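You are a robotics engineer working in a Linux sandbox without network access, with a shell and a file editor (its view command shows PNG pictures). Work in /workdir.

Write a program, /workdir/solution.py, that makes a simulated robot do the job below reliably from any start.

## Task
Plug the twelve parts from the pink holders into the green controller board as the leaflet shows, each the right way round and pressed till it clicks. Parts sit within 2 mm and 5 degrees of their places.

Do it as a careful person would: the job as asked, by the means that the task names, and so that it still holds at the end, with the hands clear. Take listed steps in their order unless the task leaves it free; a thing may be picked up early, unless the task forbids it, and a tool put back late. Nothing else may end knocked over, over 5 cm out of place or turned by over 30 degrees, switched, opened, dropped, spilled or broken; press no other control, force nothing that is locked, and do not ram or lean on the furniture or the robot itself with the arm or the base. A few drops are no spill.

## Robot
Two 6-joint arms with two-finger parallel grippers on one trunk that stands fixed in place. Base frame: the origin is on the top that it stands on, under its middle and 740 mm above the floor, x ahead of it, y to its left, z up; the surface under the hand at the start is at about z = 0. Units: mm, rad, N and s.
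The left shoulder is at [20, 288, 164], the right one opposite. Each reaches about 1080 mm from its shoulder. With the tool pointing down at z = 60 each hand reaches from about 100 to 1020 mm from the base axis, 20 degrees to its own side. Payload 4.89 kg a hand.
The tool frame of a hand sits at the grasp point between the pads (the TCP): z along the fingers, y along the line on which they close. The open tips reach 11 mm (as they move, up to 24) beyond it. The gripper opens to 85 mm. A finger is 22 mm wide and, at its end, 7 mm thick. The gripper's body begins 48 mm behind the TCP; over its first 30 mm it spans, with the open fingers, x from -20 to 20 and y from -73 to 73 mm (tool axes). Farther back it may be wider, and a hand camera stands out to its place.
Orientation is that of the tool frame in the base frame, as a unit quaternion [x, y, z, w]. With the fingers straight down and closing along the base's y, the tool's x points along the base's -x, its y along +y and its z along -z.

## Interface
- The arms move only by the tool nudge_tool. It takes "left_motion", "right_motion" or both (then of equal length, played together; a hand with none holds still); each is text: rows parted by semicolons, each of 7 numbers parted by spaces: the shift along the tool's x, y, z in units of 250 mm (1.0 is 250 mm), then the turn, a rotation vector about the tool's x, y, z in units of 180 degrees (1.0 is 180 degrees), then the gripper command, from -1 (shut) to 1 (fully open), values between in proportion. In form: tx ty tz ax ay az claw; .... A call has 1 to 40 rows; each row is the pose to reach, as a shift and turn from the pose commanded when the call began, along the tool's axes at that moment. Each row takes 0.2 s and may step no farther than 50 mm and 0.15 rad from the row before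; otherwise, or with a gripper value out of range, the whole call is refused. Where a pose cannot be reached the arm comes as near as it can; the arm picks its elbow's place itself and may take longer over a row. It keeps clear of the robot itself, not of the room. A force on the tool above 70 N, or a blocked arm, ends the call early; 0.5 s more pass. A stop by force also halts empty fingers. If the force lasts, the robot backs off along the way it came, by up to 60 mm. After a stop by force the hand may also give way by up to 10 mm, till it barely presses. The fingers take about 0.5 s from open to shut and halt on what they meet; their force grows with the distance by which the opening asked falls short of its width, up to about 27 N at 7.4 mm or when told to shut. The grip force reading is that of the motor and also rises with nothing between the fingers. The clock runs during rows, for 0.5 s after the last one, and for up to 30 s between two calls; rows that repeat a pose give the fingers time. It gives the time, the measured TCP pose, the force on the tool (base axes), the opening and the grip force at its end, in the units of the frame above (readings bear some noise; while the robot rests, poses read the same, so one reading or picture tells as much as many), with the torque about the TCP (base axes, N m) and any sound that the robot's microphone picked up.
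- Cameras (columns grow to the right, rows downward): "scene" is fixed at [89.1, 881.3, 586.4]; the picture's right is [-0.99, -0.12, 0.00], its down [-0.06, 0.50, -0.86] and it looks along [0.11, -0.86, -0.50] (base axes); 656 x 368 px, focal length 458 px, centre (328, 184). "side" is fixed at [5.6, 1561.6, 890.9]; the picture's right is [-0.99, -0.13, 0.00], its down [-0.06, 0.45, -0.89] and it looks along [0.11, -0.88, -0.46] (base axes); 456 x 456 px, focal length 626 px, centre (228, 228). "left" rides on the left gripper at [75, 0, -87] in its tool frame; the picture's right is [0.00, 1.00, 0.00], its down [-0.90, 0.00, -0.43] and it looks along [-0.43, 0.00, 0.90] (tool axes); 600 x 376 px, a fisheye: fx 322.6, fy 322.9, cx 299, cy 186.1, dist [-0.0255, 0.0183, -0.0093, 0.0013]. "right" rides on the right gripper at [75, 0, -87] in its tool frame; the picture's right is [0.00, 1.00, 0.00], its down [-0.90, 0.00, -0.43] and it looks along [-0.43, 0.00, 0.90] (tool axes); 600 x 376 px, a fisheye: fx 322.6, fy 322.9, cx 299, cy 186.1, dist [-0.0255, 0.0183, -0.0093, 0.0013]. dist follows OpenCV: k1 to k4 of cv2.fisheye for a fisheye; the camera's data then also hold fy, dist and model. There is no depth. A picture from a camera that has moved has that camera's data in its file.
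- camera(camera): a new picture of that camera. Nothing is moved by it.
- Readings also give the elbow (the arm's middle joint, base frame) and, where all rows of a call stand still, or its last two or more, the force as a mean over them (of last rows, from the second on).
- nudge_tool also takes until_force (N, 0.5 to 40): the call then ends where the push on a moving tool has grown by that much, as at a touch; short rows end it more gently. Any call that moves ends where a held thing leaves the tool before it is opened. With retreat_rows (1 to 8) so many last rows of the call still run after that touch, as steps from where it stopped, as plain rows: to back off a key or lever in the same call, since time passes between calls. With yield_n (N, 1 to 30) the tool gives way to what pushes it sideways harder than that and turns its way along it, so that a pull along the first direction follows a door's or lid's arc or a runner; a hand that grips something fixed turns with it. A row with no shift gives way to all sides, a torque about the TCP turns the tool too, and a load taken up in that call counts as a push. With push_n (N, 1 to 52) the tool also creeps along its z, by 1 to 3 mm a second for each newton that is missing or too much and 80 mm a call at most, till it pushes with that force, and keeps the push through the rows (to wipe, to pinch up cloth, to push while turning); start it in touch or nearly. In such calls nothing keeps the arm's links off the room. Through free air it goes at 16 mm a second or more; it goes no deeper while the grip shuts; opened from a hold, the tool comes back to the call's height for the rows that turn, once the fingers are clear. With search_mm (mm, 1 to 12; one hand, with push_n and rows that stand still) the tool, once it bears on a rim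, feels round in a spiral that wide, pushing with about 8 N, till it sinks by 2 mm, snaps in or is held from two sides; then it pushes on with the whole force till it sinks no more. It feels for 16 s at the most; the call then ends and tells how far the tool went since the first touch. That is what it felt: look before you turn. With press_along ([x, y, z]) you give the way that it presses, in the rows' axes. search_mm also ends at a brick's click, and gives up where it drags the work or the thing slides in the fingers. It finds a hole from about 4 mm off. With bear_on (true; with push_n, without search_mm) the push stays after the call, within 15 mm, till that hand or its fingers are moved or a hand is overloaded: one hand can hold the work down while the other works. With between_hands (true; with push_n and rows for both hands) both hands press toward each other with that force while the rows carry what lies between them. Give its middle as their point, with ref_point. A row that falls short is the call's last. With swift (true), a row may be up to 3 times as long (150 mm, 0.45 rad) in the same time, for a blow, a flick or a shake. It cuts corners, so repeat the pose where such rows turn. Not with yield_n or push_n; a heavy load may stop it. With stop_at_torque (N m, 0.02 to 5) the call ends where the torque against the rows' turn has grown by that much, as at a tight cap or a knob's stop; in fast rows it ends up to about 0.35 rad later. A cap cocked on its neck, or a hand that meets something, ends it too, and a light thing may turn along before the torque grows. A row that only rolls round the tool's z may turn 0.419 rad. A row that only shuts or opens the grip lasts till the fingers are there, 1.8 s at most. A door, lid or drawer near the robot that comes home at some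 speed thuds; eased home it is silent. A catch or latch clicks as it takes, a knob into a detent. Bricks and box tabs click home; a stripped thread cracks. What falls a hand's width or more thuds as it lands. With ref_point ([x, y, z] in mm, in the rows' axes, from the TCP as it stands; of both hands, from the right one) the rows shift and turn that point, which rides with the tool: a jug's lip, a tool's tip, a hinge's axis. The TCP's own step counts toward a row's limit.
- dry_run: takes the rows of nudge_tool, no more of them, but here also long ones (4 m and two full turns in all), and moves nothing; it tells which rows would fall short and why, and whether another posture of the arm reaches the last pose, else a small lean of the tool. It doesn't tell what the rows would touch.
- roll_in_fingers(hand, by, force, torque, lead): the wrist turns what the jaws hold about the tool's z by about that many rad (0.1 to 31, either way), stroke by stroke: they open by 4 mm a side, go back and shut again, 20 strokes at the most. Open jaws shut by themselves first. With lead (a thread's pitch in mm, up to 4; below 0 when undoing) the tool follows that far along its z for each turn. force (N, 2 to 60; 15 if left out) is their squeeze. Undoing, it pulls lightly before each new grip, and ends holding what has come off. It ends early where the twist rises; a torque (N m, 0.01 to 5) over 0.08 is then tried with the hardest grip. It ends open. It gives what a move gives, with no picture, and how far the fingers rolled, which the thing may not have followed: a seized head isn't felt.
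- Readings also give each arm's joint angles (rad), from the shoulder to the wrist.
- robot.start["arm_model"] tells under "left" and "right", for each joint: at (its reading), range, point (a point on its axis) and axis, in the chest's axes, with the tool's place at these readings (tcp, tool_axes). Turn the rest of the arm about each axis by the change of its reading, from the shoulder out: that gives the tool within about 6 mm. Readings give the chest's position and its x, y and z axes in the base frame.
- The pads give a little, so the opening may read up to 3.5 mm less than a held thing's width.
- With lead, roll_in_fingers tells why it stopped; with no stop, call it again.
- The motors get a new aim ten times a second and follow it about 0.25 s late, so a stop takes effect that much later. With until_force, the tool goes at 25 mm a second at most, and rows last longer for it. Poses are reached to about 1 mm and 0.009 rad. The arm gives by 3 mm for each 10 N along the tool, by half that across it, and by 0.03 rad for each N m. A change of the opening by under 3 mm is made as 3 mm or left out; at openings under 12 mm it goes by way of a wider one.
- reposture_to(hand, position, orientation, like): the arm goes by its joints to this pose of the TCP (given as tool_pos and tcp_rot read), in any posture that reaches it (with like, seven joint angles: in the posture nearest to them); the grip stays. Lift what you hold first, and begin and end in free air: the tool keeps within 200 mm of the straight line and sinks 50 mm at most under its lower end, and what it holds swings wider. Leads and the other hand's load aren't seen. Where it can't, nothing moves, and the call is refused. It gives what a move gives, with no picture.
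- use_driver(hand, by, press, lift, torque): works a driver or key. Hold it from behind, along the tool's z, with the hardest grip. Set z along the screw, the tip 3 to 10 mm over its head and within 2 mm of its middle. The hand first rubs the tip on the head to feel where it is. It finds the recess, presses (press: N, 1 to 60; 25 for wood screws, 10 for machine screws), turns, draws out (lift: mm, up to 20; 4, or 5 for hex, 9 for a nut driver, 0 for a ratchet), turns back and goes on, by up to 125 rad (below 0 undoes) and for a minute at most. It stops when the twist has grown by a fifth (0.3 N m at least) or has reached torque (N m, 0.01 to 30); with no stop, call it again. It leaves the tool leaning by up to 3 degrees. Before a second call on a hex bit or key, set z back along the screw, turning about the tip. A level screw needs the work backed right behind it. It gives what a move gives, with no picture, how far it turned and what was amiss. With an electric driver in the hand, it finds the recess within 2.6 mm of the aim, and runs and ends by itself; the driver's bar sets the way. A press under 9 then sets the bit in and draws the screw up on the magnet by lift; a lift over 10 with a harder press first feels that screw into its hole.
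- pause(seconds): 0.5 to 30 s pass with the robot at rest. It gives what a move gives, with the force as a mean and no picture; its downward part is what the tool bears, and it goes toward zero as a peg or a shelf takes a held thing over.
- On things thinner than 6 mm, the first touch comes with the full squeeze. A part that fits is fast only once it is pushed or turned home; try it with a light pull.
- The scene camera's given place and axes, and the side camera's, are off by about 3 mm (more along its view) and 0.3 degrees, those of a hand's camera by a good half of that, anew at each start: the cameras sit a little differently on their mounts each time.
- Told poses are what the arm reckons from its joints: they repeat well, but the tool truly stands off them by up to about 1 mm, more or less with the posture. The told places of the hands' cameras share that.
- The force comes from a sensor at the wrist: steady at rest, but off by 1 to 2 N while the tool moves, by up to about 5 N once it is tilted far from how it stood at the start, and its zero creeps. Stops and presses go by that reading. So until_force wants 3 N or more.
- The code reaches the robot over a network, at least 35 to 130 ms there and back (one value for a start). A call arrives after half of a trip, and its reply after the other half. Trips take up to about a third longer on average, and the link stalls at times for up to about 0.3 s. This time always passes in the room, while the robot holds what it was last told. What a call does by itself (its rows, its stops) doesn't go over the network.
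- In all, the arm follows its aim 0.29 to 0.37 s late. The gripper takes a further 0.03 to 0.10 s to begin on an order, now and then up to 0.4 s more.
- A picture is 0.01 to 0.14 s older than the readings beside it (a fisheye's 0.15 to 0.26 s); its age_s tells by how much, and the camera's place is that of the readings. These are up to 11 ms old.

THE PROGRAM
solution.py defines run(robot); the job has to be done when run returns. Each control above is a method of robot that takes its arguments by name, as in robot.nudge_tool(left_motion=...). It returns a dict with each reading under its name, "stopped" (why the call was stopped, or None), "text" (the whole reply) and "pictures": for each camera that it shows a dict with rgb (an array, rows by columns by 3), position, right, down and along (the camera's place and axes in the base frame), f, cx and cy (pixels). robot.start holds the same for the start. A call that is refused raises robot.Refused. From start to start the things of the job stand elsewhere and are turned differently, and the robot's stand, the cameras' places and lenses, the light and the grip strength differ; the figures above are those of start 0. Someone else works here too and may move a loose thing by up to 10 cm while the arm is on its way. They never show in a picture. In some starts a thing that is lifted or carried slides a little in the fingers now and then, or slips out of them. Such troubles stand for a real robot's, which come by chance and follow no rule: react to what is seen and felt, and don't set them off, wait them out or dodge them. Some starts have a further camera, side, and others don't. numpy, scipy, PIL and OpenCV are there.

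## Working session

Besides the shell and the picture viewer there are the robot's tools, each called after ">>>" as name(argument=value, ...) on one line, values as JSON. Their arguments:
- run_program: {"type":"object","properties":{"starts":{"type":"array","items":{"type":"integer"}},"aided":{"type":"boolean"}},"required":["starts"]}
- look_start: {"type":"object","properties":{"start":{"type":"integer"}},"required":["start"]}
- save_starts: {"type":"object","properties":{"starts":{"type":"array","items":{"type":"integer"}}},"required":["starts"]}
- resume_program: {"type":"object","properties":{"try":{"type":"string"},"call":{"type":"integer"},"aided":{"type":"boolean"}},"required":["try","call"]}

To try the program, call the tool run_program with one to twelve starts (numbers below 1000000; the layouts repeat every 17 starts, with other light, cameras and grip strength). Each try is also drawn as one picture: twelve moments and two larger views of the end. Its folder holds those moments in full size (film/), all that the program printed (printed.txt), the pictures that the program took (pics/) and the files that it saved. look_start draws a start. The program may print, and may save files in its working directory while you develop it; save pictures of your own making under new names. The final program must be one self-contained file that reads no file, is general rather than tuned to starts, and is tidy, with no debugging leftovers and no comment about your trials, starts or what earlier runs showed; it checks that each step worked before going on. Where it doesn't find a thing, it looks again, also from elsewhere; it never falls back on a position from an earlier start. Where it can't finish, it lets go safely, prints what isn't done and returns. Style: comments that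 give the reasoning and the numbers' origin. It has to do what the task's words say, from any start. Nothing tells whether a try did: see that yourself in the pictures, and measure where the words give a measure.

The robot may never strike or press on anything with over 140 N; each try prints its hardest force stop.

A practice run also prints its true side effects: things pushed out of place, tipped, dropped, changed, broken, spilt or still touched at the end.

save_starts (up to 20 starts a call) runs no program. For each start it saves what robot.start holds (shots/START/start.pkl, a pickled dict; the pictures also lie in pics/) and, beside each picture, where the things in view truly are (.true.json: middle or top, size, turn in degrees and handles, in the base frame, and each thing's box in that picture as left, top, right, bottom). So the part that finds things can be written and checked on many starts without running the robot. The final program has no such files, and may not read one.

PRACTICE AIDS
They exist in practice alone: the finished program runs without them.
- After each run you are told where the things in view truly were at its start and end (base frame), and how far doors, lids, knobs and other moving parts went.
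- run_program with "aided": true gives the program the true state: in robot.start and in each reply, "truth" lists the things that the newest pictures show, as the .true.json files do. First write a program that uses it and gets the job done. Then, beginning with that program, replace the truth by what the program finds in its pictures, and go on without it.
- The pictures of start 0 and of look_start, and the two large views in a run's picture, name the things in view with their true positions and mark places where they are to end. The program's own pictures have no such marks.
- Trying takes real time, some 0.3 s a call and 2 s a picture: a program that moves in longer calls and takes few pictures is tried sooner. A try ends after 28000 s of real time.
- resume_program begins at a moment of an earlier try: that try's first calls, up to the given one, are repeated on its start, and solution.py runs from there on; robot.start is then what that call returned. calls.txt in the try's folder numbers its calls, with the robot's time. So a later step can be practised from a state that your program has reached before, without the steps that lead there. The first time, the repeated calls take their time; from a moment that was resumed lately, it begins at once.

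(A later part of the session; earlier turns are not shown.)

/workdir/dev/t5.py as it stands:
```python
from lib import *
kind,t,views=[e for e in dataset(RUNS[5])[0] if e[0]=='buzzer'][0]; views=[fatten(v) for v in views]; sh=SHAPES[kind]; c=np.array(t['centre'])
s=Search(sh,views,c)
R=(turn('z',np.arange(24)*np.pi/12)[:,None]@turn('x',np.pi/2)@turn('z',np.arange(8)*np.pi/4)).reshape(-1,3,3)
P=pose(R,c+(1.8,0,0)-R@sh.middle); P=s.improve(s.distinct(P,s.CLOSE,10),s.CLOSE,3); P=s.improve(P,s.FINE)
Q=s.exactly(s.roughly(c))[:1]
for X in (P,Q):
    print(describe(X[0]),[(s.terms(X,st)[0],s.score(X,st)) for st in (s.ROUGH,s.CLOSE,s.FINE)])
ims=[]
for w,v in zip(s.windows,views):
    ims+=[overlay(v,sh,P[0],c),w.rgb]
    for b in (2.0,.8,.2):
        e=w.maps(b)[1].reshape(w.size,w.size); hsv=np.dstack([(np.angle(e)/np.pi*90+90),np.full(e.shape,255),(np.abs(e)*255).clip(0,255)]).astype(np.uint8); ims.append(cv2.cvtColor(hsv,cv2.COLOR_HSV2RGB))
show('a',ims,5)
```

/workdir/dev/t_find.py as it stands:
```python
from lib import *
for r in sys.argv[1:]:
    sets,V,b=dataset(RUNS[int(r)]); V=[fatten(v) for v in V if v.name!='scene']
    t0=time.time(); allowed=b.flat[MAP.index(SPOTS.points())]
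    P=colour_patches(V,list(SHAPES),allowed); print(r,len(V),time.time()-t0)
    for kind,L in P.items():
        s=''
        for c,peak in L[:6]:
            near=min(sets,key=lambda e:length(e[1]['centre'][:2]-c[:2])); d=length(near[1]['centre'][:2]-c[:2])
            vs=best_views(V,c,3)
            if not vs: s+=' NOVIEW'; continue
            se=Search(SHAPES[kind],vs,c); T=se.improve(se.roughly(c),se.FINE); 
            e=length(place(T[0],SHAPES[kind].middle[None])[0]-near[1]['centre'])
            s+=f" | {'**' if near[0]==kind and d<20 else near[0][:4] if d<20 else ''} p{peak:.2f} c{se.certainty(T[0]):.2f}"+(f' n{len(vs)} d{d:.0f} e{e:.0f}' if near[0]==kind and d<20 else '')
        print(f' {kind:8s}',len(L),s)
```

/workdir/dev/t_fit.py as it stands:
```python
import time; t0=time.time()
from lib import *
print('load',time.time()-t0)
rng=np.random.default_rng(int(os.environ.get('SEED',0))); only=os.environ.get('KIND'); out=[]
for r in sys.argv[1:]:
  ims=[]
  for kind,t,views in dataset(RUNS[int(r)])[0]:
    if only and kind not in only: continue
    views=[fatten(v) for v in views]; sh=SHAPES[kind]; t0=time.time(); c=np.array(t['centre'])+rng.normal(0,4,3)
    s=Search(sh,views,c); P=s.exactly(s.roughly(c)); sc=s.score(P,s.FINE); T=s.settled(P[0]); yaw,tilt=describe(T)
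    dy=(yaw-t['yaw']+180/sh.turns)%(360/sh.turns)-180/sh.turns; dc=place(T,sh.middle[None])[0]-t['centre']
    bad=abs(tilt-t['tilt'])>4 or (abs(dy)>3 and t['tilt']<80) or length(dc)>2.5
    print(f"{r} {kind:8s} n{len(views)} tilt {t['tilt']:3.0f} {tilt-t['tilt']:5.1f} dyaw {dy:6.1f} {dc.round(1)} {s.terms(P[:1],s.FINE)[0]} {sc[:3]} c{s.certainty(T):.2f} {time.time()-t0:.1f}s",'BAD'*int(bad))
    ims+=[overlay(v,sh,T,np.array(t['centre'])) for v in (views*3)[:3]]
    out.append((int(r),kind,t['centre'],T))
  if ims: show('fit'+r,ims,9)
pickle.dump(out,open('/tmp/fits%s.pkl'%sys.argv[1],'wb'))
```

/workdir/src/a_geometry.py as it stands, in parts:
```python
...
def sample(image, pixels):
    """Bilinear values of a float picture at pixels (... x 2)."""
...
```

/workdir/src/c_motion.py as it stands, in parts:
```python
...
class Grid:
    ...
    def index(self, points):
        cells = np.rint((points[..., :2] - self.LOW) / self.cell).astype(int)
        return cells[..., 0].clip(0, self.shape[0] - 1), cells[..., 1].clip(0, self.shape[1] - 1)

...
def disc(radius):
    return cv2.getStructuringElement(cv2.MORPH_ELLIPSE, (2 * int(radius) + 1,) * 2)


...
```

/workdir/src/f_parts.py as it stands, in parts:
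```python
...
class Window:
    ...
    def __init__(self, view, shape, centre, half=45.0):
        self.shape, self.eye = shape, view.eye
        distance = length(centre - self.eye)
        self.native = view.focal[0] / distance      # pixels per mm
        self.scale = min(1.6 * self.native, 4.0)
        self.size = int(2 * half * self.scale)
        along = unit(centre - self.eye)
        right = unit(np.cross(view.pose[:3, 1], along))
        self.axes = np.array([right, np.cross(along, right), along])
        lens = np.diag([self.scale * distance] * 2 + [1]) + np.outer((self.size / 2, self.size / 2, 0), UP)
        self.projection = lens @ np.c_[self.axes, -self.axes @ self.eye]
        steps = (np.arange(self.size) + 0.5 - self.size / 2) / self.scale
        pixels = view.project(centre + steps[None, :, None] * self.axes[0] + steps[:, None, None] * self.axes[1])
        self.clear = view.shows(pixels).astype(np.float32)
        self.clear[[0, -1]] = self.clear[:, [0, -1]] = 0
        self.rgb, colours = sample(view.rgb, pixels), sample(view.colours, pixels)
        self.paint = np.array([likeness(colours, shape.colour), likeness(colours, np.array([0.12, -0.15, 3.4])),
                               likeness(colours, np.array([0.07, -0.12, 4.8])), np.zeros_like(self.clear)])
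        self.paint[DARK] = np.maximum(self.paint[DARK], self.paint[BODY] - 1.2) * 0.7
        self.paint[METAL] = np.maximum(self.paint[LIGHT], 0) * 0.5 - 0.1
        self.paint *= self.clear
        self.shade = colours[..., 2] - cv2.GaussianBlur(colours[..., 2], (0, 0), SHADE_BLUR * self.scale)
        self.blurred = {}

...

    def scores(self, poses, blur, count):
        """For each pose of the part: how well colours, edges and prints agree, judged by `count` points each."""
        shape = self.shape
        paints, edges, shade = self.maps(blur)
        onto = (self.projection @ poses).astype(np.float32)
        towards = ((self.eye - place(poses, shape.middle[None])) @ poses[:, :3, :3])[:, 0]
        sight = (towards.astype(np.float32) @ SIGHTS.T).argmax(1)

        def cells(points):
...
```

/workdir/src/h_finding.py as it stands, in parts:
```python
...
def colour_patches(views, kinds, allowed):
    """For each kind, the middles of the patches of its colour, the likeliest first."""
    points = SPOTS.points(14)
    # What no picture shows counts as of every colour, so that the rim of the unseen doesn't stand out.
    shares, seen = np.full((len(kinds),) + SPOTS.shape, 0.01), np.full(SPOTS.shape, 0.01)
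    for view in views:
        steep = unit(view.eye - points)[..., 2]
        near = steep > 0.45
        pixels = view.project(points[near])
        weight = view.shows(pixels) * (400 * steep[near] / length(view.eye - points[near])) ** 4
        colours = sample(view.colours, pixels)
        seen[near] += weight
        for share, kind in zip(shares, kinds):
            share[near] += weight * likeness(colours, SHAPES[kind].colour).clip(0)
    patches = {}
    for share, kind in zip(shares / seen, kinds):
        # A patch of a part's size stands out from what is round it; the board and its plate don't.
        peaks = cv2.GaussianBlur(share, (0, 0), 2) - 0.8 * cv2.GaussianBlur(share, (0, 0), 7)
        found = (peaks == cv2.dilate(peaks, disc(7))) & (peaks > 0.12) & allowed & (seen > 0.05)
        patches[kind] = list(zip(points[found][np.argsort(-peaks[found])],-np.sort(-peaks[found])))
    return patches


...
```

View /workdir/v/a.png

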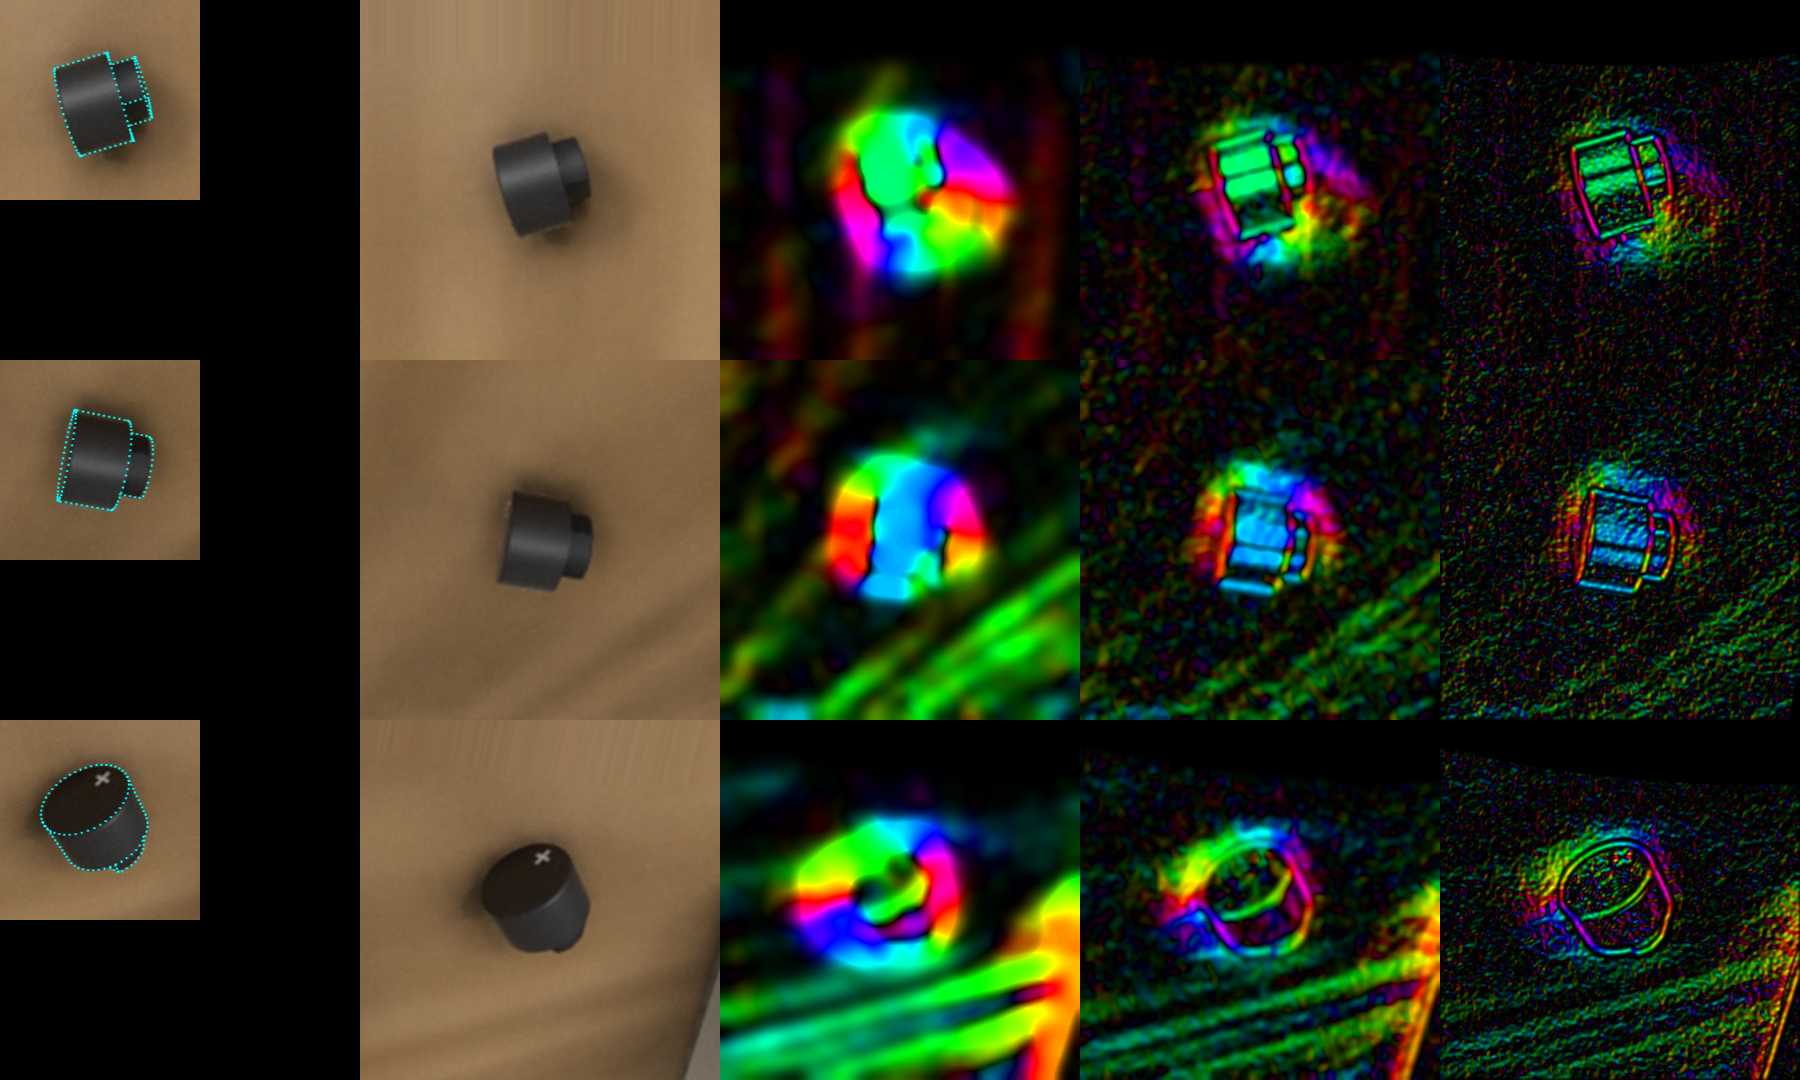

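```bash
cd /workdir; python - <<'E'
s=open('src/f_parts.py').read()
a=s.index("        self.blurred = {}"); b=s.index("    def scores(self")
s=s[:a]+'''        # Edges, as their strength times their doubled direction. Soft changes are shadow or glare and are taken
        # off; a faint edge counts nearly as much as a strong one, unless the strong one is right beside it.
        pixel = self.scale / self.native
        logs = cv2.GaussianBlur(np.log(sample(view.smooth, pixels) + 12), (0, 0), 0.3 * pixel)
        logs -= cv2.GaussianBlur(logs, (0, 0), 2.5 * pixel)
        doubled = ((cv2.Sobel(logs, -1, 1, 0) + 1j * cv2.Sobel(logs, -1, 0, 1)) ** 2).sum(-1) * (pixel / 8) ** 2
        self.edges = -doubled / (cv2.dilate(np.abs(doubled), disc(2.5 * pixel)) + 0.02 ** 2) * self.clear
        self.blurred = {}

    def maps(self, blur):
        """Paints, edges and shade, blurred by so many mm."""
        def soften(image):
            return cv2.GaussianBlur(image, (0, 0), blur * self.scale).ravel()

        if blur not in self.blurred:
            self.blurred[blur] = (np.concatenate([soften(layer) for layer in self.paint]),
                                  (soften(self.edges.real) + 1j * soften(self.edges.imag))
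                                  * np.float32(np.hypot(1, 1.2 * blur * self.native)), soften(self.shade))
        return self.blurred[blur]

'''+s[b:]
s=s.replace("self.rgb, colours = sample(view.rgb, pixels), sample(view.colours, pixels)","colours = sample(view.colours, pixels)")
open('src/f_parts.py','w').write(s)
E
cd dev; sed -i 's/,w.rgb\]/]/; s/ims,5)/ims,4)/' t5.py; python t5.py;  export OMP_NUM_THREADS=1 OPENBLAS_NUM_THREADS=1; python t_fit.py 0 1 2 > /tmp/a.txt & python t_fit.py 3 4 5 > /tmp/b.txt; wait; cat /tmp/a.txt /tmp/b.txt | sort -k2,2 | cut -c1-140 | grep -E "BAD|buzz|knob|radio|displ|c0.[0-3]"; python t_find.py 0 1 2 > /tmp/a.txt & python t_find.py 3 4 5 > /tmp/b.txt; wait; cat /tmp/a.txt /tmp/b.txt | sort | grep -E "radio|knob  |buzzer|terminal|c0.[012]. n" | cut -c1-200
```

```text
(np.float64(111.19604227797326), np.float64(92.40867618456339)) [(array([0.64, 0.  , 0.84, 0.  ]), array([1.16])), (array([0.68, 0.02, 0.62, 0.08]), array([1.])), (array([0.66, 0.02, 0.39, 0.09]), array([0.77]))]
(np.float64(112.66188628052912), np.float64(92.96799892647562)) [(array([0.64, 0.03, 0.85, 0.  ]), array([1.16])), (array([0.69, 0.04, 0.62, 0.08]), array([1.])), (array([0.67, 0.05, 0.39, 0.09]), array([0.77]))]
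0 buzzer   n3 tilt  91   0.4 dyaw    0.5 [ 0.5 -1.9 -0.3] [ 0.79  0.1   0.34 -0.  ] [0.71 0.68 0.67] c0.34 0.7s 
1 buzzer   n3 tilt  91  -1.7 dyaw   -4.7 [ 0.  -0.4 -0.7] [ 0.77  0.05  0.37 -0.  ] [0.74 0.74 0.71] c0.37 0.7s 
2 buzzer   n3 tilt  91  -1.8 dyaw   -4.1 [ 0.8  2.  -1.1] [0.67 0.03 0.3  0.09] [0.68 0.61 0.6 ] c0.35 0.6s 
3 buzzer   n3 tilt   0   0.0 dyaw   -0.1 [1.2 0.7 0.3] [0.83 0.07 0.42 0.39] [1.05 0.86 0.86] c0.53 0.8s 
4 buzzer   n3 tilt 180  -0.0 dyaw   -0.3 [1.4 1.2 0.3] [ 0.6   0.04  0.43 -0.  ] [0.71 0.69 0.68] c0.41 0.9s 
5 buzzer   n3 tilt  91   2.6 dyaw    2.2 [ 1.9 -0.2  0.2] [0.66 0.04 0.38 0.06] [0.74 0.72 0.71] c0.41 0.8s 
0 display  n3 tilt  18   0.0 dyaw   -0.2 [ 0.7 -1.4  0.5] [0.68 0.17 0.29 0.32] [0.77 0.64 0.52] c0.43 0.7s 
1 display  n3 tilt   0   0.0 dyaw   -0.3 [ 0.7 -0.4  0. ] [0.7  0.09 0.42 0.4 ] [0.99 0.8  0.58] c0.61 0.8s 
2 display  n3 tilt  63   0.2 dyaw   -0.2 [ 1.4  1.7 -0.4] [0.53 0.1  0.4  0.08] [0.69 0.63 0.54] c0.44 0.8s 
3 display  n3 tilt   0   0.0 dyaw   -0.1 [-0.5  1.6  0. ] [0.64 0.04 0.47 0.37] [1.   0.85 0.64] c0.63 0.9s 
4 display  n3 tilt   0   0.0 dyaw    0.3 [1.5 0.3 0. ] [0.56 0.06 0.39 0.29] [0.83 0.72 0.58] c0.51 0.7s 
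5 display  n3 tilt   0   0.0 dyaw   -0.2 [1.2 0.6 0. ] [0.64 0.05 0.43 0.39] [0.97 0.79 0.51] c0.56 0.9s 
0 fuse     n3 tilt   0   0.0 dyaw   -1.0 [0.9 1.3 0.3] [0.64 0.02 0.34 0.  ] [0.65 0.62 0.58] c0.30 0.5s 
1 fuse     n3 tilt   0   0.0 dyaw    0.8 [-0.8 -0.6  0.3] [0.72 0.05 0.34 0.  ] [0.69 0.65 0.63] c0.33 0.5s 
3 fuse     n3 tilt   0   0.0 dyaw   -0.6 [0.6 0.7 0.3] [0.38 0.03 0.44 0.  ] [0.62 0.62 0.58] c0.38 0.6s 
4 fuse     n3 tilt   0   0.0 dyaw    0.3 [0.3 0.2 0.3] [0.36 0.04 0.33 0.  ] [0.5  0.47 0.46] c0.33 0.6s 
0 knob     n3 tilt   0   4.4 dyaw    0.4 [-0.8 -1.9  1. ] [0.87 0.06 0.31 0.29] [0.9  0.76 0.74] c0.45 0.7s BAD
1 knob     n3 tilt   0   0.0 dyaw    0.4 [-0.7 -0.2 -0.4] [0.89 0.1  0.35 0.29] [0.94 0.82 0.79] c0.48 0.7s 
2 knob     n3 tilt   0   0.0 dyaw    4.1 [ 0.3  0.2 -0.4] [0.88 0.13 0.33 0.26] [0.89 0.8  0.79] c0.43 0.6s BAD
3 knob     n3 tilt   0   5.6 dyaw    4.3 [0.3 0.1 0.4] [0.95 0.27 0.41 0.28] [0.97 0.83 0.82] c0.45 0.8s BAD
4 knob     n3 tilt   0   0.0 dyaw    1.0 [ 0.8 -0.8 -0.4] [0.79 0.05 0.31 0.41] [0.93 0.71 0.71] c0.47 0.7s 
5 knob     n3 tilt  90   2.7 dyaw   -0.6 [2.  0.1 0.6] [ 0.97  0.06  0.44 -0.02] [0.9  0.88 0.88] c0.43 0.7s 
0 motor    n3 tilt   0   0.0 dyaw    0.4 [ 0.6 -1.5  0. ] [0.36 0.03 0.27 0.24] [0.58 0.34 0.31] c0.36 0.7s 
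0 motor    n3 tilt  63  -1.1 dyaw   -2.4 [0.5 0.1 0.8] [0.53 0.04 0.31 0.16] [0.66 0.5  0.38] c0.39 0.8s 
2 motor    n2 tilt   0   0.0 dyaw    0.7 [0.5 0.3 0. ] [0.19 0.03 0.38 0.22] [0.6  0.37 0.37] c0.37 0.5s 
4 motor    n3 tilt  63  -0.3 dyaw    0.5 [1.8 0.8 0.5] [0.36 0.04 0.32 0.09] [0.54 0.4  0.3 ] c0.37 0.7s 
0 radio    n3 tilt  12  -1.3 dyaw   -0.2 [1.2 1.1 0.2] [0.73 0.41 0.44 0.11] [0.74 0.53 0.43] c0.31 0.8s 
1 radio    n3 tilt  90   0.0 dyaw -136.1 [-0.6 -1.1  0. ] [0.68 0.16 0.34 0.  ] [0.63 0.6  0.44] c0.30 0.7s 
2 radio    n3 tilt   0   0.0 dyaw    0.4 [ 0.2  0.7 -0.5] [0.75 0.18 0.52 0.12] [0.91 0.77 0.53] c0.53 0.8s 
3 radio    n3 tilt  52  -3.1 dyaw    0.4 [0.4 1.3 1.3] [0.7  0.33 0.46 0.05] [0.74 0.62 0.53] c0.36 0.8s 
4 radio    n3 tilt   0   0.0 dyaw   -0.5 [-0.2  0.4 -0.5] [0.65 0.26 0.55 0.07] [0.84 0.72 0.51] c0.40 0.7s 
5 radio    n3 tilt   0   1.0 dyaw    0.7 [ 1.1 -0.1  0.5] [0.75 0.25 0.53 0.08] [0.88 0.73 0.5 ] c0.48 0.9s 
0 relay    n1 tilt   0   5.3 dyaw   -0.1 [-1.6 -1.1  2.6] [0.52 0.16 0.41 0.48] [0.91 0.88 0.75] c0.63 0.3s BAD
2 relay    n3 tilt  90  -0.0 dyaw   -0.3 [ 1.3 -0.  -0.5] [0.49 0.04 0.41 0.03] [0.66 0.61 0.4 ] c0.34 0.8s 
0 terminal n3 tilt   0   0.0 dyaw    0.4 [ 0.1  1.  -0.1] [0.7  0.03 0.33 0.14] [0.76 0.63 0.57] c0.39 0.7s 
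0 terminal n3 tilt   0   3.5 dyaw   -0.7 [ 0.  -0.7  1.5] [0.5  0.03 0.34 0.06] [0.61 0.44 0.43] c0.36 0.7s 
1 terminal n3 tilt  90  -0.0 dyaw  -65.9 [-0.2 -0.6  0. ] [0.59 0.05 0.35 0.02] [0.65 0.57 0.41] c0.34 0.7s 
2 terminal n2 tilt   0   0.0 dyaw   -0.1 [ 0.8  0.9 -0.1] [0.62 0.03 0.42 0.05] [0.75 0.6  0.54] c0.36 0.5s 
3 terminal n3 tilt   0   0.0 dyaw   -0.1 [ 0.5  1.1 -0.1] [0.62 0.06 0.35 0.04] [0.66 0.56 0.56] c0.36 0.8s 
3 terminal n3 tilt   0   0.0 dyaw   -0.2 [ 1.   1.  -0.1] [0.69 0.03 0.41 0.06] [0.78 0.64 0.64] c0.38 0.8s 
5 terminal n3 tilt   0   0.0 dyaw    1.8 [ 1.   0.4 -0.1] [0.63 0.02 0.32 0.08] [0.68 0.5  0.48] c0.32 0.8s 
 buzzer   11  | ** p0.66 c0.30 n3 d1 e2 | disp p0.54 c0.15 | cpu p0.52 c0.17 |  p0.48 c0.06 | knob p0.46 c0.29 |  p0.19 c0.00
 buzzer   11  | ** p0.70 c0.33 n3 d1 e1 | disp p0.65 c0.07 | cpu p0.49 c0.11 |  p0.39 c0.12 |  p0.37 c0.13 |  p0.28 c0.00
 buzzer   12  | ** p0.71 c0.47 n3 d4 e2 | disp p0.68 c0.11 NOVIEW |  p0.50 c0.06 | cpu p0.47 c0.08 |  p0.47 c0.04
 buzzer   13  | ** p0.68 c0.34 n3 d1 e2 | disp p0.68 c0.12 | cpu p0.49 c0.06 |  p0.40 c0.00 | knob p0.39 c0.27 NOVIEW
 buzzer   13  | ** p0.71 c0.45 n3 d1 e2 | disp p0.63 c0.18 | cpu p0.51 c0.16 | radi p0.41 c0.05 | knob p0.37 c0.23 |  p0.31 c0.10
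 buzzer   19  | ** p0.72 c0.33 n3 d2 e2 | disp p0.70 c0.14 | radi p0.57 c0.18 |  p0.50 c0.06 | cpu p0.43 c0.03 |  p0.38 c0.11
 fuse     1  | ** p0.43 c0.29 n3 d1 e5
 knob     49  | ** p0.70 c0.45 n3 d3 e3 | disp p0.70 c0.13 | radi p0.66 c0.22 | buzz p0.60 c0.45 |  p0.54 c0.24 |  p0.54 c0.05
 knob     50  | buzz p0.68 c0.24 | ** p0.65 c0.53 n3 d1 e1 | radi p0.65 c0.20 | disp p0.60 c0.12 |  p0.55 c0.16 |  p0.53 c0.04
 knob     55  | disp p0.72 c0.18 | buzz p0.67 c0.35 | ** p0.67 c0.58 n3 d1 e1 | radi p0.60 c0.18 |  p0.59 c0.06 | cpu p0.55 c0.18
 knob     56  | ** p0.71 c0.49 n3 d1 e1 | radi p0.63 c0.15 | buzz p0.62 c0.28 | disp p0.56 c0.07 |  p0.55 c0.24 |  p0.52 c0.11
 knob     59  | ** p0.72 c0.45 n3 d1 e0 | disp p0.67 c0.13 | radi p0.61 c0.14 |  p0.55 c0.14 |  p0.55 c0.08 |  p0.54 c0.05
 knob     65  | radi p0.70 c0.15 | ** p0.69 c0.58 n3 d1 e2 | disp p0.62 c0.18 | buzz p0.59 c0.32 |  p0.52 c0.15 |  p0.52 c0.06
 motor    2  | ** p0.36 c0.28 n3 d10 e1 | ** p0.25 c0.23 n3 d13 e2
 radio    50  | ** p0.65 c0.34 n3 d1 e1 | knob p0.64 c0.19 | buzz p0.57 c0.15 |  p0.55 c0.04 |  p0.52 c0.11 |  p0.51 c0.08
 radio    50  | knob p0.70 c0.11 | ** p0.65 c0.32 n3 d2 e4 | disp p0.64 c0.23 |  p0.54 c0.04 |  p0.54 c0.10 |  p0.53 c0.11
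 radio    56  | knob p0.67 c0.11 | disp p0.59 c0.23 |  p0.59 c0.11 | ** p0.57 c0.30 n3 d6 e2 |  p0.53 c0.10 |  p0.52 c0.05
 radio    59  | knob p0.71 c0.13 | ** p0.64 c0.25 n3 d4 e2 |  p0.55 c0.05 |  p0.52 c0.07 |  p0.49 c0.17 |  p0.49 c0.18
 radio    59  | knob p0.72 c0.14 |  p0.57 c0.05 |  p0.56 c0.11 | ** p0.56 c0.30 n3 d3 e1 |  p0.55 c0.03 |  p0.54 c0.07
 radio    63  | ** p0.71 c0.30 n3 d3 e1 | knob p0.70 c0.11 |  p0.52 c0.04 |  p0.52 c0.03 |  p0.50 c0.09 | disp p0.45 c0.27
 terminal 17  | ** p0.62 c0.42 n3 d2 e1 | ** p0.53 c0.54 n3 d2 e1 |  p0.48 c0.10 |  p0.45 c0.27 |  p0.44 c0.14 |  p0.43 c0.13
 terminal 17  | ** p0.62 c0.43 n3 d2 e1 | ** p0.58 c0.35 n3 d1 e1 |  p0.48 c0.23 |  p0.47 c0.12 |  p0.45 c0.16 |  p0.43 c0.16
 terminal 19  |  p0.60 c0.38 | ** p0.57 c0.36 n3 d1 e1 |  p0.44 c0.09 |  p0.40 c0.23 |  p0.37 c0.18 |  p0.34 c0.27
 terminal 19  | ** p0.67 c0.44 n3 d2 e3 | ** p0.51 c0.40 n3 d0 e2 |  p0.44 c0.19 |  p0.43 c0.13 |  p0.42 c0.17 |  p0.33 c0.20
 terminal 20  | ** p0.59 c0.46 n3 d1 e1 | ** p0.56 c0.50 n3 d7 e1 |  p0.48 c0.10 |  p0.46 c0.16 |  p0.45 c0.15 |  p0.42 c0.17
 terminal 30  | ** p0.54 c0.49 n3 d2 e1 | ** p0.53 c0.46 n3 d1 e2 |  p0.45 c0.16 |  p0.43 c0.15 |  p0.43 c0.20 |  p0.42 c0.16
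 tilt     1  | ** p0.23 c0.13 n2 d3 e2
 tilt     1  | ** p0.40 c0.27 n3 d7 e2
 tilt     2  | ** p0.45 c0.28 n3 d6 e1 |  p0.21 c0.00
```

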